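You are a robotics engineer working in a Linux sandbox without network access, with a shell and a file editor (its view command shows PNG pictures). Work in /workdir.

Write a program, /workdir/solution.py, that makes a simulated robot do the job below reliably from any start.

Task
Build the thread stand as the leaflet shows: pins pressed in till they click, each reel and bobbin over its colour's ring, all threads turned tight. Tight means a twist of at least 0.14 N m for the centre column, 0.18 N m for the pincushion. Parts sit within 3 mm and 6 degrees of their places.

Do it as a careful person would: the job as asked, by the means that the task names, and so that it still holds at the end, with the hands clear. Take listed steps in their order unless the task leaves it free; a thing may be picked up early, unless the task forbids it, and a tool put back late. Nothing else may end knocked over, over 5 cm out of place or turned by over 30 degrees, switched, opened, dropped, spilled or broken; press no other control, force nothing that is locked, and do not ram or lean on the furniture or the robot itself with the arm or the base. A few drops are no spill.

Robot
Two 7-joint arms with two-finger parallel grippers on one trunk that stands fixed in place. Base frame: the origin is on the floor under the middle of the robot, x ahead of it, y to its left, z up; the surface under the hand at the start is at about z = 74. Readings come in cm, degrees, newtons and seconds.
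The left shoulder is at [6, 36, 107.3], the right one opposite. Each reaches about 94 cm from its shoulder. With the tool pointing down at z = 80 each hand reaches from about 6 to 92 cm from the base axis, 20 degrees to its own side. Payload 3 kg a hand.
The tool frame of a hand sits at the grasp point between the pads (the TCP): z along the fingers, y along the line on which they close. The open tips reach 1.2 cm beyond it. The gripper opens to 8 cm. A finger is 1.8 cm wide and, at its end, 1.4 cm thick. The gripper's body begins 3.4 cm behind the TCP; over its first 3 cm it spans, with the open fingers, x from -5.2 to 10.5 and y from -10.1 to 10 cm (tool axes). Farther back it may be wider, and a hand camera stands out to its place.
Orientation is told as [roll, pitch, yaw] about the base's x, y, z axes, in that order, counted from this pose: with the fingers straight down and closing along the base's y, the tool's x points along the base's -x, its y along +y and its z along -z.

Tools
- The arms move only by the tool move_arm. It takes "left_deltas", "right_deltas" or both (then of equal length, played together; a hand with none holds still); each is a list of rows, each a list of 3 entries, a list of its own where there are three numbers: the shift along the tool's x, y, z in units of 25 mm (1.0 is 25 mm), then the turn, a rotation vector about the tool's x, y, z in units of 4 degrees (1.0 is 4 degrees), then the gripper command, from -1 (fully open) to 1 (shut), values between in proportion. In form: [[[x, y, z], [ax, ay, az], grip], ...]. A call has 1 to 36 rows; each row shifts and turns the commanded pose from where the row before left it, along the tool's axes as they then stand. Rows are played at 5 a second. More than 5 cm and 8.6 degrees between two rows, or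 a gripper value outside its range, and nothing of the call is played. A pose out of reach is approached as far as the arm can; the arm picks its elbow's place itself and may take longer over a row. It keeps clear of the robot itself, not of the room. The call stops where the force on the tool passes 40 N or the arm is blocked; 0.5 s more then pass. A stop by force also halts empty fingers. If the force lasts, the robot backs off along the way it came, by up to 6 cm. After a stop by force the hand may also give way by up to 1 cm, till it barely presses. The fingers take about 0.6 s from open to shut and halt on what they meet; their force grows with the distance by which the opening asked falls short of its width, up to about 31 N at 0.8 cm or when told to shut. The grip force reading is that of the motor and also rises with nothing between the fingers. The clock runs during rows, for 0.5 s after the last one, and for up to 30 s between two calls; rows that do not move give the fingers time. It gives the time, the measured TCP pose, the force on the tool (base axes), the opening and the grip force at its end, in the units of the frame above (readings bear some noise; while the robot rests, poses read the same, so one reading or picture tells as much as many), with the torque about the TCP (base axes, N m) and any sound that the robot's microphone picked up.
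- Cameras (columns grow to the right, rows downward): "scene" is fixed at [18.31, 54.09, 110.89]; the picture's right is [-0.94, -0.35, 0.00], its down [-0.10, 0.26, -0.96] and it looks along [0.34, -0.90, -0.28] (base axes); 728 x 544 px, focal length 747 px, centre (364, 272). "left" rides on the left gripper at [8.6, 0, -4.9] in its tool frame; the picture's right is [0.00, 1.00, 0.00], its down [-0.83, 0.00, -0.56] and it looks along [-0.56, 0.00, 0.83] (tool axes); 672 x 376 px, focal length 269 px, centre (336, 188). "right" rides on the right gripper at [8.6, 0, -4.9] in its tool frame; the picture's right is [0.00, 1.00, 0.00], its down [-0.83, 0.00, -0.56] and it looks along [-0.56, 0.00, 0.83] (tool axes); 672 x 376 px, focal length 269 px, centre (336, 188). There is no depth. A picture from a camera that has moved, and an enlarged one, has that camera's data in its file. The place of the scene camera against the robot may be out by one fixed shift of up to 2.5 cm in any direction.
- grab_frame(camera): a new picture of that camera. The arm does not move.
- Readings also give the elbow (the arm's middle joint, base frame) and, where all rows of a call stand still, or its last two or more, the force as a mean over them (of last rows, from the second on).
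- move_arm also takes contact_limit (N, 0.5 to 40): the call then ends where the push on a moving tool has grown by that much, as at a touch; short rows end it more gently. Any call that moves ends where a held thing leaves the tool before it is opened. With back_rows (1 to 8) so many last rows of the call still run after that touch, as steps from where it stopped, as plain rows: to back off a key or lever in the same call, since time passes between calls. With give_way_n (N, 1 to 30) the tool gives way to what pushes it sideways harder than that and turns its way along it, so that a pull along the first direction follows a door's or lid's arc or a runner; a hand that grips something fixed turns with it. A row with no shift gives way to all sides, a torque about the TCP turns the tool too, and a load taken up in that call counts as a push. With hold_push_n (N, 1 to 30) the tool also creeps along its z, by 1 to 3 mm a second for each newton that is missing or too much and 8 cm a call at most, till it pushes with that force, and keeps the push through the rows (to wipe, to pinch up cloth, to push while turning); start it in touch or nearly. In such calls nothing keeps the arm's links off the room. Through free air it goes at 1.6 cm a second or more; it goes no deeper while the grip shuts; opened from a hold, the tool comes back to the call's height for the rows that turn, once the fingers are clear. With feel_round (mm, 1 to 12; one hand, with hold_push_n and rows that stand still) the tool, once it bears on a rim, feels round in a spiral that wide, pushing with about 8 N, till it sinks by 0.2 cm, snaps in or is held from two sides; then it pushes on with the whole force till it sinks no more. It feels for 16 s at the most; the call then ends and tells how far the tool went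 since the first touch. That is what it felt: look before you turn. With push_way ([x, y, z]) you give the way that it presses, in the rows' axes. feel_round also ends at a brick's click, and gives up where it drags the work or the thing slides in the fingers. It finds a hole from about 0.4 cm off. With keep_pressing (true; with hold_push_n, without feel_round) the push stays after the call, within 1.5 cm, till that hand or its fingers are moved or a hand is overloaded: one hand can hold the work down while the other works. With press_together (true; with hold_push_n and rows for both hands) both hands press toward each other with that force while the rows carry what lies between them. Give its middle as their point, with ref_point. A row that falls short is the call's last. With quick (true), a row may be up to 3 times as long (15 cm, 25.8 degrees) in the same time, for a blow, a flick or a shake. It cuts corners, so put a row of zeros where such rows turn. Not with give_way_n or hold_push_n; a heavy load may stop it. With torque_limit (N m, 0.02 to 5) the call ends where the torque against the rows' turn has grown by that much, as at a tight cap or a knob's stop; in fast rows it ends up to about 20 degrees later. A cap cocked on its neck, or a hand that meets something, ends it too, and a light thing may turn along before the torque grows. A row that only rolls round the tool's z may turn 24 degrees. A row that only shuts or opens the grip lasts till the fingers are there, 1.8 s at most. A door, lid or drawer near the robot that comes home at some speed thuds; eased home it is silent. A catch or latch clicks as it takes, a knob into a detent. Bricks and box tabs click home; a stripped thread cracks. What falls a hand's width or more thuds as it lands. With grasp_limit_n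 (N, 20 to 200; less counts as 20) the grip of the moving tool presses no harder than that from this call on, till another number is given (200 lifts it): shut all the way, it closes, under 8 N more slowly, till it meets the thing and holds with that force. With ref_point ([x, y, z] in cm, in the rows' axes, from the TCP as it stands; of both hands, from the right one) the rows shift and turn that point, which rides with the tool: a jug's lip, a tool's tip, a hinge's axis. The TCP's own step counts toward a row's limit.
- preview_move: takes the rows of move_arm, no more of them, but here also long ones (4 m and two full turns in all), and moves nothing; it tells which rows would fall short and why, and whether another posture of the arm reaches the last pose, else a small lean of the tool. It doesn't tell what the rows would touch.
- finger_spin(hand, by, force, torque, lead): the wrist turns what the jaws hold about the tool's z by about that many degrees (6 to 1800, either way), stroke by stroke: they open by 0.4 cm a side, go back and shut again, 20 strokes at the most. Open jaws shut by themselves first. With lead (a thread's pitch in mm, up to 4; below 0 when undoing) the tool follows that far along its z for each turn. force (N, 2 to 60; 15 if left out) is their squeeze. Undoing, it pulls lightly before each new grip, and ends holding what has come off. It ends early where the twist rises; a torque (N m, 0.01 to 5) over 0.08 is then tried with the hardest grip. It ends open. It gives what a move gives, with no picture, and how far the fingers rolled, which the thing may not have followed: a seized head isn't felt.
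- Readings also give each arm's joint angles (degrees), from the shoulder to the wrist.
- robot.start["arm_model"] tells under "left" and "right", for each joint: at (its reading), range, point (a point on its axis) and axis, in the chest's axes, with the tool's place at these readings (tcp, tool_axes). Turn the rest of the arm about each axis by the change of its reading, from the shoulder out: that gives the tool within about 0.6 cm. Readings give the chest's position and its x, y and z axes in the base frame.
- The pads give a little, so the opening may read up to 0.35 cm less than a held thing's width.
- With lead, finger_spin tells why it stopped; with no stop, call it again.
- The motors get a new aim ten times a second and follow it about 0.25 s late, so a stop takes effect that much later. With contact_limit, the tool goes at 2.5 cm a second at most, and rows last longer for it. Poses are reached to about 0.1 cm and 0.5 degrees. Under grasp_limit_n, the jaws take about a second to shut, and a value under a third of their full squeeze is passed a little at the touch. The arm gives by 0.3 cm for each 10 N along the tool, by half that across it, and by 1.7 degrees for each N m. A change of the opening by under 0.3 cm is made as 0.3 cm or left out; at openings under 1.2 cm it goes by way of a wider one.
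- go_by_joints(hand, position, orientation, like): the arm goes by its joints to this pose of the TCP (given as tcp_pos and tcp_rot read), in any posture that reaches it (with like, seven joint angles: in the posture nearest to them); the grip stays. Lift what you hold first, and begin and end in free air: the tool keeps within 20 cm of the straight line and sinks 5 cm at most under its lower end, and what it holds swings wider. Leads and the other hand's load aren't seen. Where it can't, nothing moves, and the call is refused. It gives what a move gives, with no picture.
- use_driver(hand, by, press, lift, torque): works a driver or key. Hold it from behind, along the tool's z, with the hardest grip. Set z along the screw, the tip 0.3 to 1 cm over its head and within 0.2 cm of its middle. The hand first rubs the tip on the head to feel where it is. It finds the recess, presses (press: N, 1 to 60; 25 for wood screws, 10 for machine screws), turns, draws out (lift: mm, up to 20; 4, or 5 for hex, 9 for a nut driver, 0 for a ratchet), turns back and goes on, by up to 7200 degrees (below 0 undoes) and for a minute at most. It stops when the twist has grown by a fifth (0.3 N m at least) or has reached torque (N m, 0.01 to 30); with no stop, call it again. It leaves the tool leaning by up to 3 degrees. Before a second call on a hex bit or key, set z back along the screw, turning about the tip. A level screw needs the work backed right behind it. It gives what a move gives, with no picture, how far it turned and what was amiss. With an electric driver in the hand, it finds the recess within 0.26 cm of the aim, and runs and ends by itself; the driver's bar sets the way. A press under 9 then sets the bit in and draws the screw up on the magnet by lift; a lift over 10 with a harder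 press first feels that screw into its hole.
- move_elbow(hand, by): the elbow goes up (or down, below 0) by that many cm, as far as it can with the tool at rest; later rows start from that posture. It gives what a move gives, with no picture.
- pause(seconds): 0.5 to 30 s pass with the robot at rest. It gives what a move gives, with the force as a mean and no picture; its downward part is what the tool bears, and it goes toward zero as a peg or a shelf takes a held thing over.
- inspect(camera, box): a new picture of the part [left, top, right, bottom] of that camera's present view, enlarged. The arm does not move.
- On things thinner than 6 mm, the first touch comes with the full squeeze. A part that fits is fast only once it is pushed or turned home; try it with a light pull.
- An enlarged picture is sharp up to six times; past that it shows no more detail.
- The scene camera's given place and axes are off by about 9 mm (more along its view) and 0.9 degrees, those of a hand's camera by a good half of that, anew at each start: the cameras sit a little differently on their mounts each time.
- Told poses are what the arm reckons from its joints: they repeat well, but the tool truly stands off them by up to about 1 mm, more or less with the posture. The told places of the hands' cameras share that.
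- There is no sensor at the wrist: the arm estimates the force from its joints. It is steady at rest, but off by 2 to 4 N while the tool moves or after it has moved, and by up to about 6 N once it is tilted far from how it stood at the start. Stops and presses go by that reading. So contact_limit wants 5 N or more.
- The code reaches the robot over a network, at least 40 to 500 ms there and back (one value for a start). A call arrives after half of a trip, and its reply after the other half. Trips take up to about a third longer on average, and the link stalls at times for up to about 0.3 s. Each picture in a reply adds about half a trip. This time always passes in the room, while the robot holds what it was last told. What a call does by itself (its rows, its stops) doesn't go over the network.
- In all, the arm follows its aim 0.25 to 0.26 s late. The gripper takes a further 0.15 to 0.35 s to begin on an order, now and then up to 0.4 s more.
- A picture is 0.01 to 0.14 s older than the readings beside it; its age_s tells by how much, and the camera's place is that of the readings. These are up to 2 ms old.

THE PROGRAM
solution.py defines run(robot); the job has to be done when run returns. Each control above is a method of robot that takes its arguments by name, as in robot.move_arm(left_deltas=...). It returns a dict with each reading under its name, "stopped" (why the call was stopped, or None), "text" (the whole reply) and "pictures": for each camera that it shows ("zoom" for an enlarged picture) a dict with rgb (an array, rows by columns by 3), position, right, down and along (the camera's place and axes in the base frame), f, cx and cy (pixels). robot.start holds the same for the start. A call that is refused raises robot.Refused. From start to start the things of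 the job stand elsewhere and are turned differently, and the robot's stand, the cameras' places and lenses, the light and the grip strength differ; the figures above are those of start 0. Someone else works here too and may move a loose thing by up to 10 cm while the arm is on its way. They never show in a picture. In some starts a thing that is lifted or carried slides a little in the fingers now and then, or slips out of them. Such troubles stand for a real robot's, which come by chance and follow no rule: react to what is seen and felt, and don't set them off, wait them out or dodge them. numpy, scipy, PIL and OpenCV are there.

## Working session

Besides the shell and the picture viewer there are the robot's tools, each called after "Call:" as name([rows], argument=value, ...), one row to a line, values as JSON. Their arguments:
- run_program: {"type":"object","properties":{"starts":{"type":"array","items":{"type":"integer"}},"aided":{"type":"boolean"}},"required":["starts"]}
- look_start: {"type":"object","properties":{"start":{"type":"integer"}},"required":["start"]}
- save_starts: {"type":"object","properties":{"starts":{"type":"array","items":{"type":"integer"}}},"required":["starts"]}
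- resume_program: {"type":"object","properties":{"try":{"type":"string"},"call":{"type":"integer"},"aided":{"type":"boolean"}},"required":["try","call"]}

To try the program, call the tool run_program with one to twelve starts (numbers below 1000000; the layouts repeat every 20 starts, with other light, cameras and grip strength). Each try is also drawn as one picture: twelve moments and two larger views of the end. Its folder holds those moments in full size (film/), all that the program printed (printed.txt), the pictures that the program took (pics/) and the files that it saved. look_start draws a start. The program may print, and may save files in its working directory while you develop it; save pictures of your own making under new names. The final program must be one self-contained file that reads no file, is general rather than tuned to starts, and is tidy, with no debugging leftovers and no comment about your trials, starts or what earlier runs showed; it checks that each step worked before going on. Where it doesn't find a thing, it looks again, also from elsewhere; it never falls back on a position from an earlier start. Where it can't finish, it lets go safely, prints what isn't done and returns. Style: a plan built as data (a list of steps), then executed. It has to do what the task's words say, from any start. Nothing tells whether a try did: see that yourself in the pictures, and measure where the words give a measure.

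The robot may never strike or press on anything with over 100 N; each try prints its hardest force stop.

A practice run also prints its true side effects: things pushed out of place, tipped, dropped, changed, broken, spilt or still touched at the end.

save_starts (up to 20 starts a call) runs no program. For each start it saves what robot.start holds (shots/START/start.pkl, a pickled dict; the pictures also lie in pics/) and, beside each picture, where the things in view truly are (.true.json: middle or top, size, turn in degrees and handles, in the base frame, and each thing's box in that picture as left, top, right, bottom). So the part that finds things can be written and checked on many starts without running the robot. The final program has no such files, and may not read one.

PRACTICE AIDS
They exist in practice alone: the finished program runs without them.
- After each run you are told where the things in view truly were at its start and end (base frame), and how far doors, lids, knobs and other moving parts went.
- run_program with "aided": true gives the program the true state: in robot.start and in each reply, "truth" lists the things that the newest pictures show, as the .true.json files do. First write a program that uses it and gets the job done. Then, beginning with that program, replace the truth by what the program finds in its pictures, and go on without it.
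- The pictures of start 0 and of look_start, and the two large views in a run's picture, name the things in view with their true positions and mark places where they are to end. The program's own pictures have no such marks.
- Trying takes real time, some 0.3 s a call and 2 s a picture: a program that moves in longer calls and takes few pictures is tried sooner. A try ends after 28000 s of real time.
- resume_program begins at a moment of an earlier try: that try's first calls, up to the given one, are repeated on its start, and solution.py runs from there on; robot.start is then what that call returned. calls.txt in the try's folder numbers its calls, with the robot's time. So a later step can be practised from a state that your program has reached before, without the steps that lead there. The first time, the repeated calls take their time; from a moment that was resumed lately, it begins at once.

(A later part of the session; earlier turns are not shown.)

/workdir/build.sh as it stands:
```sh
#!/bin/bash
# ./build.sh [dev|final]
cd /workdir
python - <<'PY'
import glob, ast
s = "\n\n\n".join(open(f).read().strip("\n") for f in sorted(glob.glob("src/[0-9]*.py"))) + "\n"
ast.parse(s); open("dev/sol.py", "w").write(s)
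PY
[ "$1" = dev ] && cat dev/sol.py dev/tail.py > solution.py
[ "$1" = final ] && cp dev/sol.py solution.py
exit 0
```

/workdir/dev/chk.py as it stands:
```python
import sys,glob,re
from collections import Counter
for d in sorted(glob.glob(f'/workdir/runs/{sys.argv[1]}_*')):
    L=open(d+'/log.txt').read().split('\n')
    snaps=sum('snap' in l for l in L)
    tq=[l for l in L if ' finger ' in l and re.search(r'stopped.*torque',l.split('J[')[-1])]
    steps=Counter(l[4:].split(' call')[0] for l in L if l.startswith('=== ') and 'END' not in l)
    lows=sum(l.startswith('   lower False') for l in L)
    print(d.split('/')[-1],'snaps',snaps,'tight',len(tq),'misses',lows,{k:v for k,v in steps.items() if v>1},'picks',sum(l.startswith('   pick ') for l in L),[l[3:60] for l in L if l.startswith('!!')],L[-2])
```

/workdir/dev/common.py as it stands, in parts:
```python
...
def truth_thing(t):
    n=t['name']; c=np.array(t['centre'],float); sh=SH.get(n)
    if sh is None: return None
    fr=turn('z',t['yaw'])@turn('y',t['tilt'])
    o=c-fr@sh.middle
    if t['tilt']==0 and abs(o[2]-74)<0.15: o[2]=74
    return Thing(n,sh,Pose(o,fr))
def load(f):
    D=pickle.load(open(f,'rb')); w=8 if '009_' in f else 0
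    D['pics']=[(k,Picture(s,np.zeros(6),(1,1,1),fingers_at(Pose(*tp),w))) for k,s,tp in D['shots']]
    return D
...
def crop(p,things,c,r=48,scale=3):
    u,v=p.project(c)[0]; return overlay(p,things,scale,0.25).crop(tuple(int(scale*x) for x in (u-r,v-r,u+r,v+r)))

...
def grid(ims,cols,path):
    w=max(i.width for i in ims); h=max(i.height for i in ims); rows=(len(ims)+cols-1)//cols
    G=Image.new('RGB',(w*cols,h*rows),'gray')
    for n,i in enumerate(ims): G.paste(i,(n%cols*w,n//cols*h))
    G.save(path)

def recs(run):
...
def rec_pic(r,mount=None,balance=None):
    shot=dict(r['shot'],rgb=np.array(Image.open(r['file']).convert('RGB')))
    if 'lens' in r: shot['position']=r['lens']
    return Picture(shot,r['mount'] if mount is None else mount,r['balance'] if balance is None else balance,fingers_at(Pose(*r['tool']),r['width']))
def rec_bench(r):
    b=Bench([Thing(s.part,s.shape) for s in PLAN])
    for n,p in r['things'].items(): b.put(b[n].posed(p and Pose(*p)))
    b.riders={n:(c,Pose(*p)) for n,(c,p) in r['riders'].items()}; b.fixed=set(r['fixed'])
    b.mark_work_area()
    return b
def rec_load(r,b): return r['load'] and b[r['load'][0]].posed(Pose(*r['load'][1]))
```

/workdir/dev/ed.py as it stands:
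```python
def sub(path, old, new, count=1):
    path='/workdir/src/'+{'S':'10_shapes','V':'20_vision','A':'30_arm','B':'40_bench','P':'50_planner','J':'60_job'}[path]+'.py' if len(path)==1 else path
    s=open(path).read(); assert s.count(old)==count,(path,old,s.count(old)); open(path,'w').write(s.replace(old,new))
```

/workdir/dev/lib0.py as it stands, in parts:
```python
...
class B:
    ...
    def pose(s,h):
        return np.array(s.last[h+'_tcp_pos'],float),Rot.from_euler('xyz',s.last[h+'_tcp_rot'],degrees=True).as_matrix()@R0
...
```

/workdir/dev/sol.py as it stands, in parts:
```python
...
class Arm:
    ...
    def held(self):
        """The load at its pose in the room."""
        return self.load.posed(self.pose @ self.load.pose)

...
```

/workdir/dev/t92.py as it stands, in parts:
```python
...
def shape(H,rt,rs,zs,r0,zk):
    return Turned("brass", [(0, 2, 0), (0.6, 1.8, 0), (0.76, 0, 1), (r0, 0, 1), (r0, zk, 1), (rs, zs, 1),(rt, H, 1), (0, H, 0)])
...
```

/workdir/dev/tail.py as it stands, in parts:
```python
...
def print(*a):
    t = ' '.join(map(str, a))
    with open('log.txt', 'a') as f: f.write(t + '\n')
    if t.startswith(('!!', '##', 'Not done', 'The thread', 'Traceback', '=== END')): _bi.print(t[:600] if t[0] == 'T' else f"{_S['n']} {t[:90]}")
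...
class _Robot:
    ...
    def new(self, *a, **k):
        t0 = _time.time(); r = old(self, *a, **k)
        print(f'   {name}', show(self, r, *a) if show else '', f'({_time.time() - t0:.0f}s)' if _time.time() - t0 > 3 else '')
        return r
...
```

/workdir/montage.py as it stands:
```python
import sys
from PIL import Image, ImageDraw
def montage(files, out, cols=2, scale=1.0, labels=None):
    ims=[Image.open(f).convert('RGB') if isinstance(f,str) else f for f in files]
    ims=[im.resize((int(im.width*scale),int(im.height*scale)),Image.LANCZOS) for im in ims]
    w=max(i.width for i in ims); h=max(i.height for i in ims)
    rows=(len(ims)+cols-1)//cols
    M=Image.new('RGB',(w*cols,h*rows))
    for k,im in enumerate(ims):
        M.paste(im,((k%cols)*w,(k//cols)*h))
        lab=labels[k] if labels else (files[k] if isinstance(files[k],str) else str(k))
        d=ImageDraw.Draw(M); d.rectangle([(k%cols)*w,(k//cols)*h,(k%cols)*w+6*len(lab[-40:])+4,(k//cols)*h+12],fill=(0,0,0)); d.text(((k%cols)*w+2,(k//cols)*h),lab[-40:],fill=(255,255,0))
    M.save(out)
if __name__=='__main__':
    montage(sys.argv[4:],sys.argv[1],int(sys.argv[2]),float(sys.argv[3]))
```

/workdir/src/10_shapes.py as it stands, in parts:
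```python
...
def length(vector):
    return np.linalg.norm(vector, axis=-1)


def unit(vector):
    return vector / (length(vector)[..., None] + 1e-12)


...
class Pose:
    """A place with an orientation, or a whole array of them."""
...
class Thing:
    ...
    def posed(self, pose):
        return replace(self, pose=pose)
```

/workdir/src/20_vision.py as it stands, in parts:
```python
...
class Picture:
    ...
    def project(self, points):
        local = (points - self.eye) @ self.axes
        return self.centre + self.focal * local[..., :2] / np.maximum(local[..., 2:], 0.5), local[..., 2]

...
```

Call:
run_program(starts=[104,105,106,107,108,109])

```text
start 104: the program ran to its end; ended at 1199 s after 344 calls; force stops 0; side effects: none; picture: runs/045_start104/film.png
truly, at the start (base frame, cm): stand base middle [62.0, -21.8, 75.8], turned -91.0 degrees; red reel middle [76.9, -17.7, 76.1], turned 176.0 degrees; red bobbin middle [60.1, -47.1, 74.6], turned -33.0 degrees; yellow reel middle [51.6, 3.8, 76.1], turned -59.0 degrees; yellow bobbin middle [44.7, -21.0, 74.6], turned -29.0 degrees; blue reel middle [51.0, -12.5, 76.1], turned -58.0 degrees; blue bobbin middle [51.0, -41.7, 74.6], turned 120.0 degrees; green reel middle [75.0, -12.1, 76.1], turned 118.0 degrees; green bobbin middle [49.3, -20.5, 74.6], turned 56.0 degrees; thimble middle [51.2, -33.0, 75.1], turned -64.0 degrees; button dish middle [71.6, -44.7, 74.9], turned 91.0 degrees; reel pin middle [64.5, 8.5, 78.4], turned 90.0 degrees; reel pin middle [64.5, 3.5, 78.4], turned 90.0 degrees; reel pin middle [64.5, -1.5, 78.4], turned 90.0 degrees; reel pin middle [64.5, -6.5, 78.4], turned 90.0 degrees; centre column middle [51.6, -6.6, 75.6], turned -6.0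 degrees
truly, at the end (base frame, cm): stand base middle [61.9, -21.8, 75.8], turned -91.0 degrees; red reel middle [58.4, -15.6, 78.6], turned -165.0 degrees; red bobbin middle [58.5, -15.5, 81.3], turned -44.0 degrees; blue reel middle [65.4, -28.1, 78.6], turned -69.0 degrees; blue bobbin middle [65.4, -28.1, 81.3], turned 119.0 degrees; green reel middle [58.3, -27.9, 78.6], turned 137.0 degrees; green bobbin middle [58.2, -28.0, 81.3], turned 64.0 degrees; thimble middle [57.2, -21.7, 77.3], turned -55.0 degrees; button dish middle [62.0, -21.9, 85.6], turned 85.0 degrees; reel pin middle [65.4, -28.1, 79.0], turned 89.0 degrees; reel pin middle [58.2, -27.9, 79.0], turned 100.0 degrees; centre column middle [61.9, -21.8, 81.3], turned -108.0 degrees; pincushion middle [61.9, -21.8, 87.7], turned -13.0 degrees; handle nut middle [60.0, 49.9, 86.7], turned -90.0 degrees; iron handle middle [60.0, 44.2, 83.1], turned -90.0 degrees; handle nut middle [60.0, 38.5, 86.7], turned -90.0 degrees
184 !! the yellow reel slipped out of the fingers
The thread stand is built.
344 === END calls 344 wall 1171

start 105: the program ran to its end; ended at 1102 s after 313 calls; force stops 0; side effects: none; picture: runs/045_start105/film.png
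truly, at the start (base frame, cm): stand base middle [57.0, -24.9, 75.8], turned 92.0 degrees; red reel middle [53.6, -0.5, 76.1], turned -111.0 degrees; red bobbin middle [41.0, -52.0, 74.6], turned -169.0 degrees; yellow reel middle [47.1, -6.5, 76.1], turned 76.0 degrees; yellow bobbin middle [42.2, 1.9, 74.6], turned -111.0 degrees; blue reel middle [64.8, -5.4, 76.1], turned -85.0 degrees; blue bobbin middle [68.3, -19.5, 74.6], turned -101.0 degrees; green reel middle [53.7, -7.7, 76.1], turned 152.0 degrees; green bobbin middle [40.4, -27.4, 74.6], turned 60.0 degrees; thimble middle [42.7, -42.1, 75.1], turned -85.0 degrees; button dish middle [51.7, -44.3, 74.9], turned 80.0 degrees; reel pin middle [59.5, 3.5, 78.4], turned 90.0 degrees; reel pin middle [59.5, -1.5, 78.4], turned 90.0 degrees; reel pin middle [59.5, -6.5, 78.4], turned 90.0 degrees; reel pin middle [59.5, -11.5, 78.4], turned 90.0 degrees; centre column middle [42.2, -20.2, 75.6], turned 173.0 degrees
truly, at the end (base frame, cm): stand base middle [57.0, -24.9, 75.8], turned 92.0 degrees; red reel middle [60.8, -31.1, 78.6], turned -109.0 degrees; red bobbin middle [60.9, -31.0, 81.3], turned -166.0 degrees; yellow reel middle [53.6, -31.3, 78.6], turned 88.0 degrees; yellow bobbin middle [53.6, -31.2, 81.3], turned -109.0 degrees; blue reel middle [53.3, -18.8, 78.6], turned -53.0 degrees; blue bobbin middle [53.3, -18.8, 81.3], turned -120.0 degrees; green reel middle [60.4, -18.6, 78.6], turned 114.0 degrees; green bobbin middle [60.4, -18.6, 81.3], turned 51.0 degrees; thimble middle [61.7, -24.7, 77.3], turned -22.0 degrees; button dish middle [57.1, -24.8, 85.6], turned 85.0 degrees; reel pin middle [60.8, -31.0, 79.0], turned 90.0 degrees; reel pin middle [53.6, -31.2, 79.0], turned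 91.0 degrees; reel pin middle [53.2, -18.8, 79.0], turned 93.0 degrees; centre column middle [57.0, -24.9, 81.3], turned -127.0 degrees; pincushion middle [57.0, -24.9, 87.7], turned -26.0 degrees
277 !! not in the expected place: pincushion
The thread stand is built.
313 === END calls 313 wall 1111

start 106: the program ran to its end; ended at 1076 s after 310 calls; force stops 0; side effects: none; picture: runs/045_start106/film.png
truly, at the start (base frame, cm): stand base middle [60.9, -22.6, 75.8], turned -95.0 degrees; red reel middle [51.7, 11.1, 76.1], turned -138.0 degrees; red bobbin middle [51.1, 3.7, 74.6], turned 14.0 degrees; yellow reel middle [58.1, 14.3, 76.1], turned 144.0 degrees; yellow bobbin middle [81.9, 6.0, 74.6], turned 119.0 degrees; blue reel middle [55.4, -4.0, 76.1], turned -113.0 degrees; blue bobbin middle [53.6, -46.6, 74.6], turned -172.0 degrees; green reel middle [76.9, -23.7, 76.1], turned 145.0 degrees; green bobbin middle [49.2, -29.4, 74.6], turned -103.0 degrees; thimble middle [49.8, -19.1, 75.1], turned 139.0 degrees; button dish middle [65.8, -44.5, 74.9], turned -18.0 degrees; reel pin middle [64.5, 8.5, 78.4], turned 90.0 degrees; reel pin middle [64.5, 3.5, 78.4], turned 90.0 degrees; reel pin middle [64.5, -1.5, 78.4], turned 90.0 degrees; reel pin middle [64.5, -6.5, 78.4], turned 90.0 degrees; centre column middle [46.1, -38.0, 75.6], turned -173.0 degrees
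truly, at the end (base frame, cm): stand base middle [60.9, -22.6, 75.8], turned -95.0 degrees; red reel middle [57.9, -16.2, 78.6], turned -134.0 degrees; red bobbin middle [57.9, -16.2, 81.3], turned 18.0 degrees; yellow reel middle [65.1, -16.9, 78.6], turned 170.0 degrees; yellow bobbin middle [65.1, -16.8, 81.3], turned 15.0 degrees; blue reel middle [64.0, -29.2, 78.6], turned -108.0 degrees; blue bobbin middle [63.9, -29.2, 81.3], turned -158.0 degrees; green reel middle [56.7, -28.5, 78.6], turned 159.0 degrees; green bobbin middle [56.7, -28.5, 81.3], turned -71.0 degrees; thimble middle [56.3, -22.3, 77.3], turned 153.0 degrees; button dish middle [61.0, -22.6, 85.6], turned -21.0 degrees; reel pin middle [57.9, -16.1, 79.0], turned 92.0 degrees; reel pin middle [65.1, -16.8, 79.0], turned 94.0 degrees; reel pin middle [63.9, -29.2, 79.0], turned 94.0 degrees; reel pin middle [56.7, -28.5, 79.0], turned 96.0 degrees; centre column middle [60.9, -22.6, 81.3], turned 94.0 degrees
The thread stand is built.
310 === END calls 310 wall 1093

start 107: the program ran to its end; ended at 1152 s after 318 calls; force stops 0; side effects: none; picture: runs/045_start107/film.png
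truly, at the start (base frame, cm): stand base middle [66.4, -19.6, 75.8], turned 83.0 degrees; red reel middle [42.8, -9.8, 76.1], turned -110.0 degrees; red bobbin middle [42.0, -31.6, 74.6], turned -9.0 degrees; yellow reel middle [71.6, -3.5, 76.1], turned -70.0 degrees; yellow bobbin middle [50.4, -18.8, 74.6], turned 57.0 degrees; blue reel middle [78.8, 8.2, 76.1], turned -82.0 degrees; blue bobbin middle [50.8, -9.2, 74.6], turned 138.0 degrees; green reel middle [51.8, 1.3, 76.1], turned 6.0 degrees; green bobbin middle [43.7, -17.9, 74.6], turned -130.0 degrees; thimble middle [42.0, -36.2, 75.1], turned 164.0 degrees; button dish middle [54.7, -40.4, 74.9], turned 80.0 degrees; reel pin middle [59.5, 8.5, 78.4], turned 90.0 degrees; reel pin middle [59.5, 3.5, 78.4], turned 90.0 degrees; reel pin middle [59.5, -1.5, 78.4], turned 90.0 degrees; reel pin middle [59.5, -6.5, 78.4], turned 90.0 degrees; centre column middle [46.5, -26.4, 75.6], turned 2.0 degrees
truly, at the end (base frame, cm): stand base middle [66.4, -19.6, 75.8], turned 83.0 degrees; red reel middle [69.3, -26.1, 78.6], turned -99.0 degrees; red bobbin middle [69.2, -26.1, 81.3], turned -6.0 degrees; yellow reel middle [62.0, -25.3, 78.6], turned -87.0 degrees; yellow bobbin middle [62.0, -25.2, 81.3], turned 59.0 degrees; blue reel middle [63.7, -13.0, 78.6], turned 151.0 degrees; blue bobbin middle [63.7, -12.9, 81.3], turned 139.0 degrees; green reel middle [70.8, -13.9, 78.6], turned 9.0 degrees; green bobbin middle [70.8, -13.9, 81.3], turned -127.0 degrees; thimble middle [71.2, -20.2, 77.3], turned 137.0 degrees; button dish middle [66.4, -19.6, 85.6], turned 86.0 degrees; reel pin middle [69.2, -26.2, 79.0], turned 81.0 degrees; reel pin middle [62.0, -25.3, 79.0], turned 94.0 degrees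; reel pin middle [63.7, -13.0, 79.0], turned 90.0 degrees; reel pin middle [70.8, -13.9, 79.0], turned 93.0 degrees; centre column middle [66.4, -19.6, 81.3], turned -66.0 degrees
176 !! not in the expected place: red reel
The thread stand is built.
318 === END calls 318 wall 1149

start 108: the program ran to its end; ended at 1176 s after 314 calls; force stops 0; side effects: none; picture: runs/045_start108/film.png
truly, at the start (base frame, cm): stand base middle [65.2, -24.8, 75.8], turned -90.0 degrees; red reel middle [72.3, 2.6, 76.1], turned 5.0 degrees; red bobbin middle [59.4, -46.6, 74.6], turned -86.0 degrees; yellow reel middle [53.4, -26.9, 76.1], turned -112.0 degrees; yellow bobbin middle [52.9, -20.5, 74.6], turned -111.0 degrees; blue reel middle [50.3, 9.7, 76.1], turned -122.0 degrees; blue bobbin middle [45.9, -24.2, 74.6], turned 77.0 degrees; green reel middle [60.0, -3.5, 76.1], turned 15.0 degrees; green bobbin middle [46.2, -14.4, 74.6], turned 35.0 degrees; thimble middle [50.8, -55.1, 75.1], turned 147.0 degrees; button dish middle [72.0, -42.5, 74.9], turned 177.0 degrees; reel pin middle [64.5, 3.5, 78.4], turned 90.0 degrees; reel pin middle [64.5, -1.5, 78.4], turned 90.0 degrees; reel pin middle [64.5, -6.5, 78.4], turned 90.0 degrees; reel pin middle [64.5, -11.5, 78.4], turned 90.0 degrees; centre column middle [53.6, -45.9, 75.6], turned 94.0 degrees
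truly, at the end (base frame, cm): stand base middle [65.2, -24.8, 75.8], turned -90.0 degrees; red reel middle [61.5, -18.6, 78.6], turned 5.0 degrees; red bobbin middle [61.6, -18.6, 81.3], turned -86.0 degrees; yellow reel middle [68.8, -18.6, 78.6], turned -113.0 degrees; blue reel middle [68.8, -31.1, 78.6], turned -132.0 degrees; blue bobbin middle [68.8, -31.1, 81.3], turned 78.0 degrees; green reel middle [61.5, -31.1, 78.6], turned 15.0 degrees; green bobbin middle [61.6, -31.1, 81.3], turned 34.0 degrees; thimble middle [60.6, -24.8, 77.3], turned 112.0 degrees; button dish middle [65.2, -24.8, 85.6], turned 176.0 degrees; reel pin middle [68.8, -31.0, 79.0], turned 91.0 degrees; reel pin middle [61.6, -31.0, 79.0], turned 89.0 degrees; centre column middle [65.2, -24.8, 81.3], turned -79.0 degrees; pincushion middle [65.2, -24.8, 87.7], turned 61.0 degrees; iron handle middle [60.0, 39.2, 83.1], turned -90.0 degrees
The thread stand is built.
314 === END calls 314 wall 1124

start 109: the program ran to its end; ended at 1180 s after 334 calls; force stops 0; side effects: none; picture: runs/045_start109/film.png
truly, at the start (base frame, cm): stand base middle [50.3, -20.3, 75.8], turned -90.0 degrees; red reel middle [38.1, 3.4, 76.1], turned -6.0 degrees; red bobbin middle [38.3, -3.0, 74.6], turned 80.0 degrees; yellow reel middle [48.9, 8.4, 76.1], turned -106.0 degrees; yellow bobbin middle [62.3, -28.5, 74.6], turned 159.0 degrees; blue reel middle [46.7, -3.0, 76.1], turned 157.0 degrees; blue bobbin middle [38.3, -12.4, 74.6], turned 119.0 degrees; green reel middle [61.2, 4.0, 76.1], turned 99.0 degrees; green bobbin middle [44.0, -44.9, 74.6], turned -77.0 degrees; thimble middle [46.9, -35.3, 75.1], turned 140.0 degrees; button dish middle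 [57.2, -39.4, 74.9], turned -21.0 degrees; reel pin middle [54.5, 8.5, 78.4], turned 90.0 degrees; reel pin middle [54.5, 3.5, 78.4], turned 90.0 degrees; reel pin middle [54.5, -1.5, 78.4], turned 90.0 degrees; reel pin middle [54.5, -6.5, 78.4], turned 90.0 degrees; centre column middle [63.9, -16.0, 75.6], turned -101.0 degrees
truly, at the end (base frame, cm): stand base middle [50.2, -20.3, 75.8], turned -90.0 degrees; red reel middle [46.7, -14.1, 78.6], turned -5.0 degrees; red bobbin middle [46.6, -14.1, 81.3], turned 80.0 degrees; yellow reel middle [53.8, -14.1, 78.6], turned -105.0 degrees; blue reel middle [54.0, -26.4, 78.6], turned 168.0 degrees; blue bobbin middle [53.9, -26.4, 81.3], turned 139.0 degrees; green reel middle [46.8, -26.5, 78.6], turned 99.0 degrees; green bobbin middle [46.7, -26.5, 81.3], turned -76.0 degrees; thimble middle [45.5, -20.3, 77.3], turned 11.0 degrees; button dish middle [50.2, -20.2, 85.6], turned -23.0 degrees; reel pin middle [46.6, -14.1, 79.0], turned 91.0 degrees; reel pin middle [53.8, -14.0, 79.0], turned 90.0 degrees; reel pin middle [53.9, -26.4, 79.0], turned 94.0 degrees; reel pin middle [46.7, -26.5, 79.0], turned 89.0 degrees; centre column middle [50.2, -20.3, 81.3], turned -123.0 degrees; pincushion middle [50.2, -20.3, 87.7], turned -149.0 degrees
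The thread stand is built.
334 === END calls 334 wall 1165
```

```bash
cd /workdir && python dev/chk.py 045; cat /tmp/t56.out | cut -c1-260; awk '/yellow reel slipped/{f=1} /=== red reel/{f=0} f' runs/045_start104/log.txt | grep -v "move_a" | cut -c1-200 | head -50
```

```text
045_start104 snaps 4 tight 2 misses 0 {'centre column': 4, 'yellow reel': 2} picks 20 ['the yellow reel slipped out of the fingers'] === END calls 344 wall 1171
045_start105 snaps 4 tight 2 misses 0 {'centre column': 2, 'pincushion': 2} picks 18 ['not in the expected place: pincushion'] === END calls 313 wall 1111
045_start106 snaps 4 tight 2 misses 1 {'centre column': 3} picks 18 [] === END calls 310 wall 1093
045_start107 snaps 4 tight 2 misses 0 {'centre column': 2, 'red reel': 2} picks 17 ['not in the expected place: red reel'] === END calls 318 wall 1149
045_start108 snaps 4 tight 2 misses 0 {'centre column': 2, 'thimble': 2} picks 18 [] === END calls 314 wall 1124
045_start109 snaps 4 tight 2 misses 3 {'centre column': 3} picks 18 [] === END calls 334 wall 1165
Traceback (most recent call last):
  File "/workdir/dev/t56.py", line 41, in <module>
    for lay in sorted(runs)[int(sys.argv[1])::2]:
                                ~~~~~~~~^^^
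IndexError: list index out of range
!! the yellow reel slipped out of the fingers
=== yellow reel call 185 wall 702
  189 picture look_at/looks_round
  191 picture look_at/looks_round
  193 picture look_at/looks_round
   seek yellow reel True [50.91 3.20 74.00] ax[0.00 0.00 1.00] [0.91 0.97 3.00] 
  195 picture look_at/looks_round
  197 picture look_at/looks_round
   refit yellow reel True [50.89 3.22 74.00] ax[0.00 0.00 1.00] [0.96 1.00 2.00] 
   next_move yellow reel right cost 3.4 yaw 100 tilt -0 roll 0 direct 
  199 picture pick/new
   refit yellow reel True [50.90 3.17 74.00] ax[0.00 -0.00 1.00] [0.90 0.92 1.00] 
   track_stand True [61.92 -21.99 74.00] -91.5  
   pick yellow reel held [0.05 0.00 3.97] ax[-0.00 -0.00 -1.00] (7s)
  204 picture line_up/engage
   measure_load [0.08 0.01 3.97] ax[-0.00 -0.00 -1.00] [0.88 0.94 0.95] 
   track_stand True [61.94 -21.98 74.00] -91.7 [0.38 0.27] [0.75 0.83] [0.67 0.89] 
   lower True above 0.26 lead 6.30 gap 0.10 foot [0.04 -0.02] load [0.08 0.01 3.97] (6s)
  209 picture leave/rest
   track_stand True [61.93 -22.00 74.00] -91.6 [0.23 0.31] [0.36 0.32] 
```

```bash
cd /workdir && export OMP_NUM_THREADS=1 OPENBLAS_NUM_THREADS=1 && grep "picture" runs/045_start104/log.txt | tail -7; cat dev/ov.py; ls runs/045_start104/pics | tail -8; (cd dev; nohup python t56.py 0 > /tmp/t56a.out 2>&1 &  nohup python t56.py 1 > /tmp/t56b.out 2>&1 &) ; sleep 1
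```

```text
  315 picture line_up/engage
  321 picture leave/rest
  323 picture pick/new
  329 picture line_up/engage
  338 picture look_at/looks_round
  340 picture look_at/looks_round
  342 picture look_at/looks_round
# ov.py RUN n1 n2 ... : grid of overlay pictures
import sys,glob
from PIL import Image
run=glob.glob(f'/workdir/runs/{sys.argv[1]}*')[0]; ns=[int(a) for a in sys.argv[2:]]
ims=[Image.open(f'{run}/o{n:03d}.jpg') for n in ns]; cols=1 if len(ims)==1 else 2 if len(ims)<=6 else 3
w,h=(1008,564) if cols<3 else (672,376)
G=Image.new('RGB',(w*cols,h*((len(ims)+cols-1)//cols)))
for i,m in enumerate(ims): G.paste(m.resize((w,h),Image.LANCZOS),(i%cols*w,i//cols*h))
G.save('/workdir/pics/a.png')
369_zoom.json
369_zoom.png
380_zoom.json
380_zoom.png
382_zoom.json
382_zoom.png
384_zoom.json
384_zoom.png
```

```bash
cd /workdir && python - <<'E'
from PIL import Image
import glob
fs=sorted(glob.glob('runs/045_start104/pics/*_zoom.png'))[-3:]
ims=[Image.open(f).convert('RGB') for f in fs]; print([i.size for i in ims])
G=Image.new('RGB',(672*3,376))
for k,i in enumerate(ims): G.paste(i.resize((672,376)),(672*k,0))
G.save('pics/a.png')
E
```

```text
[(672, 376), (672, 376), (672, 376)]
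```

View /workdir/pics/a.png

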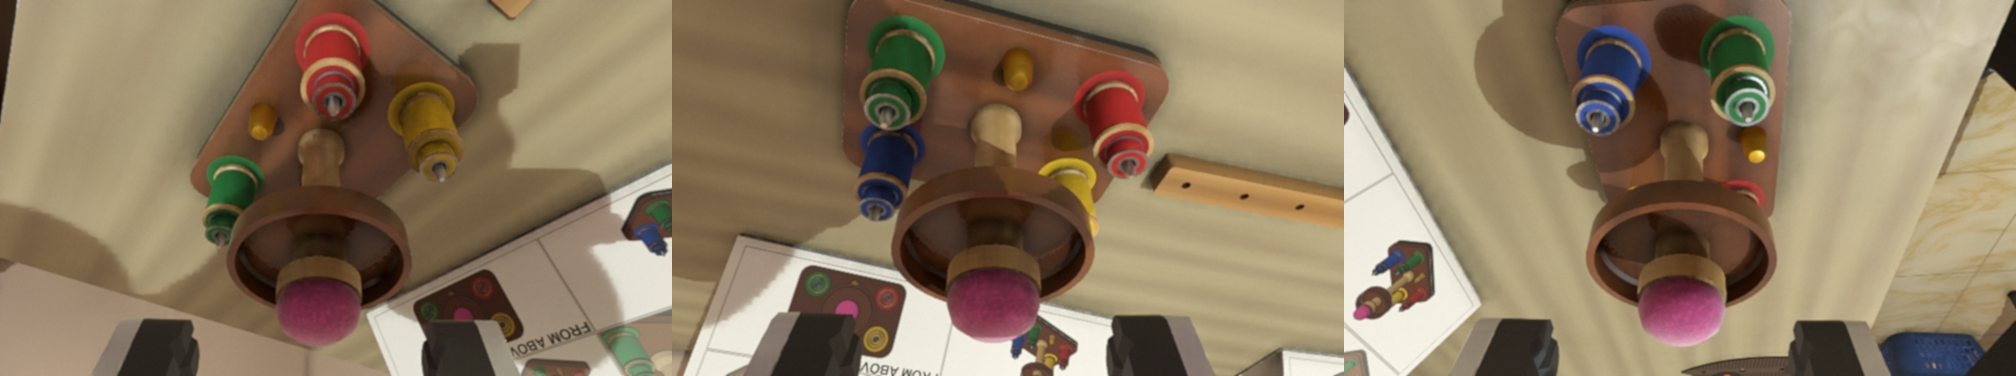

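```bash
cd /workdir && export OMP_NUM_THREADS=1 OPENBLAS_NUM_THREADS=1 && cat > dev/t93.py <<'E'
from common import *
ims=[]
for run in sorted(glob.glob('/workdir/runs/03[4-9]_*/recs.pkl')):
    run=run.split('/')[-2]; RR=recs(run); seen=set()
    for k,r in RR.items():
        for t in r['tlist'] or []:
            if ('reel' in t['name'] or 'bobbin' in t['name']) and t['name']!='reel pin' and t['tilt']>60 and r['file'] and not (r['load'] and r['load'][0]==t['name']):
                th=truth_thing(t); eye=r['lens']; c=unit(eye-th.centre)@th.pose.axis
                key=(t['name'],c>0)
                if abs(c)>0.6 and length(eye-th.centre)<19 and key not in seen:
                    pic=rec_pic(r); (u,v),d=pic.project(th.centre)
                    rr=pic.focal*1.25*th.shape.size/d
                    if rr<u<672-rr and rr<v<376-rr and rr>25:
                        seen.add(key); im=Image.fromarray(pic.raw).crop((u-rr,v-rr,u+rr,v+rr)).resize((160,160),Image.LANCZOS)
                        ImageDraw.Draw(im).text((2,2),f"{run[:3]} tilt{t['tilt']} {c:+.1f}"); ims.append(im)
print(len(ims)); grid(ims[:40],8,'/workdir/pics/a.png')
E
cd dev && python t93.py
```

```text
1
```

View /workdir/pics/a.png

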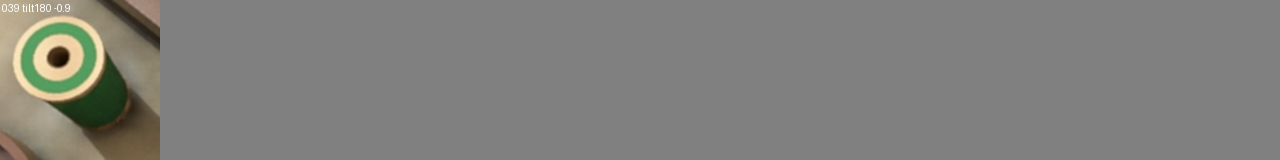

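```bash
cd /workdir && export OMP_NUM_THREADS=1 OPENBLAS_NUM_THREADS=1 && sed -i "s/03\[4-9\]_/0[23][0-9]_/; s/('reel' in t\['name'\] or 'bobbin' in t\['name'\])/'bobbin' in t['name']/; s/abs(c)>0.6 and length(eye-th.centre)<19/abs(c)>0.5 and length(eye-th.centre)<22/; s/rr>25/rr>14/; s/r\['tlist'\] or/r.get('tlist') or/" dev/t93.py && cd dev && python t93.py
```

```text
1
```

View /workdir/pics/a.png

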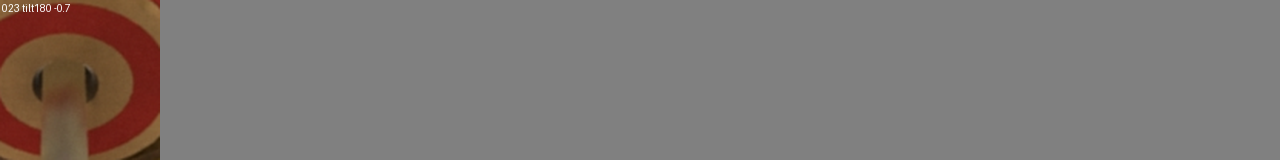

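```bash
cd /workdir && export OMP_NUM_THREADS=1 OPENBLAS_NUM_THREADS=1 && cat > dev/t94.py <<'E'
from common import *
ims=[]
for run in sorted(glob.glob('/workdir/runs/0[23][0-9]_*/recs.pkl')):
    run=run.split('/')[-2]
    raw=pickle.load(open(f'/workdir/runs/{run}/recs.pkl','rb'))
    want=[r['n'] for r in raw if r['load'] and 'bobbin' in r['load'][0] and r['tag'].startswith('line_up') and r['truth'].get(r['load'][0],{}).get('tilt',0)>150]
    if not want: continue
    RR=recs(run)
    for k in want[:1]:
        r=RR[k]; b=rec_bench(r); n=rec_load(r,b); held=n.posed(Pose(*r['tool'])@n.pose); pic=rec_pic(r); (u,v),d=pic.project(held.centre); rr=pic.focal*1.6/d
        im=Image.fromarray(pic.raw).crop((u-rr,v-rr,u+rr,v+rr)).resize((160,160),Image.LANCZOS)
        ImageDraw.Draw(im).text((2,2),f"{run} tilt{r['truth'][n.name]['tilt']}"); ims.append(im)
        k2=[q for q,r2 in RR.items() if r2['load'] and 'bobbin' in r2['load'][0] and r2['tag'].startswith('line_up') and r2['truth'].get(r2['load'][0],{}).get('tilt',99)<10]
        for k in k2[:1]:
            r=RR[k]; b=rec_bench(r); n=rec_load(r,b); held=n.posed(Pose(*r['tool'])@n.pose); pic=rec_pic(r); (u,v),d=pic.project(held.centre); rr=pic.focal*1.6/d
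            im=Image.fromarray(pic.raw).crop((u-rr,v-rr,u+rr,v+rr)).resize((160,160),Image.LANCZOS)
            ImageDraw.Draw(im).text((2,2),f"{run} tilt{r['truth'][n.name]['tilt']}"); ims.append(im)
    if len(ims)>=8: break
print(len(ims)); grid(ims[:8],8,'/workdir/pics/a.png')
E
cd dev && python t94.py
```

```text
0Traceback (most recent call last):
  File "/workdir/dev/t94.py", line 19, in <module>
    print(len(ims)); grid(ims[:8],8,'/workdir/pics/a.png')
                     ~~~~^^^^^^^^^^^^^^^^^^^^^^^^^^^^^^^^^
  File "/workdir/dev/common.py", line 49, in grid
    w=max(i.width for i in ims); h=max(i.height for i in ims); rows=(len(ims)+cols-1)//cols
ValueError: max() iterable argument is empty
```

View /workdir/pics/a.png

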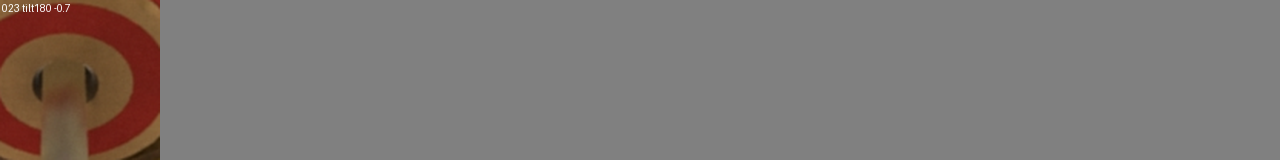

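```bash
cd /workdir && export OMP_NUM_THREADS=1 OPENBLAS_NUM_THREADS=1 && cat > dev/t95.py <<'E'
from common import *
ims=[]
for run in sorted(glob.glob('/workdir/runs/*/recs.pkl')):
    run=run.split('/')[-2]
    raw=pickle.load(open(f'/workdir/runs/{run}/recs.pkl','rb'))
    want=[(r['n'],t) for r in raw for t in (r.get('tlist') or []) if 'bobbin' in t['name'] and t['tilt']>60]
    if not want: continue
    RR=recs(run); best={}
    for k,t in want:
        r=RR[k]
        if not r['file']: continue
        th=truth_thing(t); eye=np.array(r['shot']['position']); c=unit(eye-th.centre)@th.pose.axis; d=length(eye-th.centre)
        sc=-c*r['shot']['f']/d
        if c<-0.4 and sc>best.get(t['name'],(0,))[0]: best[t['name']]=(sc,k,t,th,c)
    for sc,k,t,th,c in best.values():
        pic=rec_pic(RR[k]); (u,v),d=pic.project(th.centre); rr=pic.focal*2/d
        im=Image.fromarray(pic.raw).crop((u-rr,v-rr,u+rr,v+rr)).resize((160,160),Image.LANCZOS)
        ImageDraw.Draw(im).text((2,2),f"{run} t{t['tilt']} {c:.1f}"); ims.append(im)
print(len(ims)); grid(ims[:24],8,'/workdir/pics/a.png')
E
cd dev && python t95.py
```

```text
1
```

View /workdir/pics/a.png

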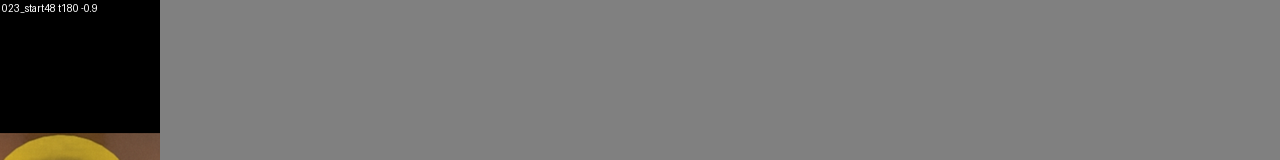

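```bash
cd /workdir && export OMP_NUM_THREADS=1 OPENBLAS_NUM_THREADS=1 && cat > dev/t95.py <<'E'
from common import *
ims=[]; RR=recs('023_start48')
for k,r in RR.items():
    for t in (r.get('tlist') or []):
        if 'bobbin' in t['name'] and r['file']:
            th=truth_thing(t); pic=rec_pic(r); (u,v),d=pic.project(th.centre); rr=pic.focal*2/d
            if rr<u<672-rr and rr<v<376-rr and rr>22 and (t['tilt']>60 or t['name'][0]=='r'):
                im=Image.fromarray(pic.raw).crop((u-rr,v-rr,u+rr,v+rr)).resize((160,160),Image.LANCZOS)
                ImageDraw.Draw(im).text((2,2),f"{k} {t['name']} t{t['tilt']}"); ims.append(im)
print(len(ims)); grid(ims[:24],8,'/workdir/pics/a.png')
E
cd dev && python t95.py
```

```text
15
```

View /workdir/pics/a.png

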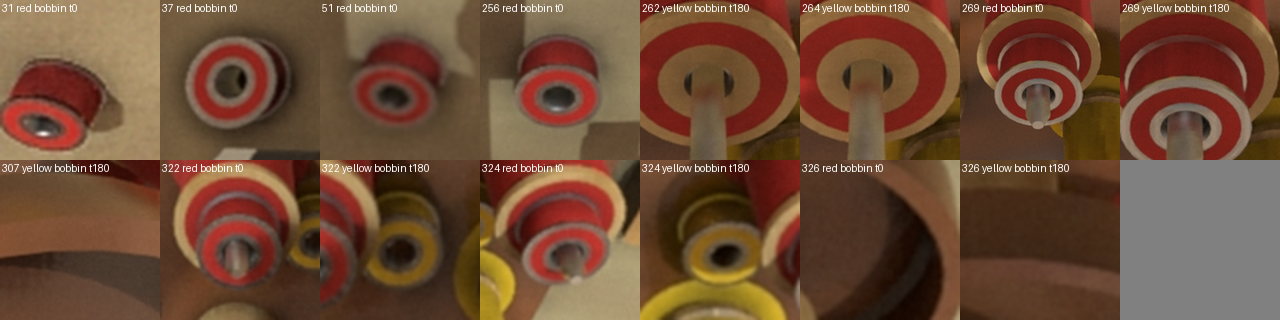

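```bash
sleep 420; cat /tmp/t56a.out /tmp/t56b.out | cut -c1-250; pgrep -f t56.py
```

```text
0 *out blue bobbin:r c6.3 t22 e5/42 [ 34. -33.] | centre column:r c6.4 t-12 e7/5 [ 36. -40.] | *relay thimble:r c2.0 t0 e18/14 [ 43. -57.] | thimble:l c12.3 t45 e30/29 [ 37. -11.] | *relay pincushion:r c4.1 t-22 e10/22 [ 32. -52.] (100s)
2 thimble:l c13.9 t32 e20/22 [ 63. -18.] (51s)
4 thimble:l c12.5 t45 e17/20 [ 51. -33.] (84s)
6 yellow bobbin:r c5.7 t32 e4/45 [82.  6.] | thimble:l c12.4 t45 e29/18 [ 50. -19.] (74s)
8 *relay thimble:r c1.6 t0 e29/33 [ 51. -55.] | thimble:l c12.3 t45 e33/24 [ 52. -15.] (61s)
10 *relay thimble:r c1.9 t0 e45/26 [ 70. -24.] | thimble:l c12.4 t45 e37/23 [44. -8.] (69s)
12 thimble:r c6.4 t45 e39/46 [ 57. -52.] (71s)
1 red reel:r c5.5 t32 e10/36 [83.  2.] | thimble:r c6.6 t45 e47/37 [ 59. -54.] (46s)
3 thimble:r c6.5 t45 e28/35 [ 71. -45.] (65s)
5 *out blue bobbin:r c3.1 t0 e46/46 [ 68. -20.] | centre column:l c9.6 t45 e21/36 [ 42. -20.] | thimble:r c7.7 t-22 e18/23 [ 43. -42.] (68s)
7 thimble:r c8.0 t32 e27/16 [ 42. -36.] (67s)
9 centre column:r c8.7 t-25 e2/22 [ 64. -16.] | (thimble place e-4) | thimble:r c11.4 t32 e30/0 [ 47. -35.] | (button dish pick e-3) (57s)
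11 centre column:r c4.6 t-25 e3/22 [ 48. -23.] | (thimble place e-4) | thimble:r c8.4 t45 e18/6 [ 43. -43.] (60s)
13 *relay thimble:r c1.5 t0 e38/36 [ 58. -53.] | thimble:l c12.4 t45 e24/26 [ 53. -11.] (71s)
15 thimble:r c6.5 t45 e45/51 [ 63. -41.] (60s)
12703
12704
```

```bash
cd /workdir && cat > dev/e.py <<'E'
from ed import sub
sub('J','''        """Repeats the action till it tells that it has worked; tells whether it ever did."""''',
 '''        """Repeats the action, whatever goes wrong, till it tells that it has worked; tells whether it ever did."""''')
sub('J','''            except (Trouble, ValueError) as trouble:''','''            except Exception as trouble:''')
E
cd dev && python e.py && cd .. && sleep 150; cat /tmp/t56a.out /tmp/t56b.out | grep -c . ; grep -c '!!' /tmp/t56a.out /tmp/t56b.out; tail -n 3 /tmp/t56a.out /tmp/t56b.out | cut -c1-250; pgrep -f t56.py; sed -n '/def persist/,/def work_off/p' src/60_job.py
```

```text
19
/tmp/t56a.out:0
/tmp/t56b.out:0
==> /tmp/t56a.out <==
12 thimble:r c6.4 t45 e39/46 [ 57. -52.] (71s)
14 thimble:r c7.9 t45 e39/8 [ 54. -19.] (91s)
16 *relay thimble:r c1.5 t0 e46/27 [ 70. -48.] | thimble:l c12.7 t45 e18/25 [ 50. -10.] (79s)

==> /tmp/t56b.out <==
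15 thimble:r c6.5 t45 e45/51 [ 63. -41.] (60s)
17 centre column:l c12.6 t-25 e5/40 [ 48. -39.] | thimble:l c12.3 t45 e30/25 [ 41. -28.] (65s)
19 green bobbin:r c7.8 t45 e25/21 [ 40. -34.] | yellow bobbin:r c6.2 t22 e9/40 [ 32. -22.] | red bobbin:r c3.7 t0 e3/15 [ 32. -15.] | *relay thimble:r c2.8 t0 e35/2 [ 58. -32.] | (thimble place e-3) | thimble:l c12.3 t45 e45/27 [ 33. -17.] | (home e-
12703
    def persist(self, action, *arguments, attempts=ATTEMPTS):
        """Repeats the action, whatever goes wrong, till it tells that it has worked; tells whether it ever did."""
        troubles = Counter()
        while attempts and REPEATS not in troubles.values():
            attempts -= 1
            try:
                if action(*arguments):
                    return True
            except Slipped as slip:
                print(slip)
                self.bench.last_seen[slip.part.name] = slip.part.centre
                self.arm.grip(self.arm.width + 1)
            except Exception as trouble:
                print(trouble)
                troubles[str(trouble)] += 1
        return False

    def work_off(self, to_do):
```

```bash
cd /workdir && ./build.sh final && cp solution.py old/final_v1.py && awk 'length>120' solution.py | wc -l && grep -n -i -E "truth|open\(|pickle|debug|start [0-9]|TODO" solution.py; tail -12 solution.py
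```

```text
0
                self.persist(self.review, to_do, attempts=2)


def run(robot):
    job, to_do = Job(robot), list(PLAN)
    if job.persist(job.survey, attempts=4):
        job.persist(job.enlist_left_arm, attempts=2)
        for step in PLAN:
            job.persist(job.bring_out, step, attempts=4)
        job.work_off(to_do)
    job.persist(job.withdraw, attempts=2)
    print("Not done: " + ", ".join(step.part for step in to_do) if to_do else "The thread stand is built.")
```

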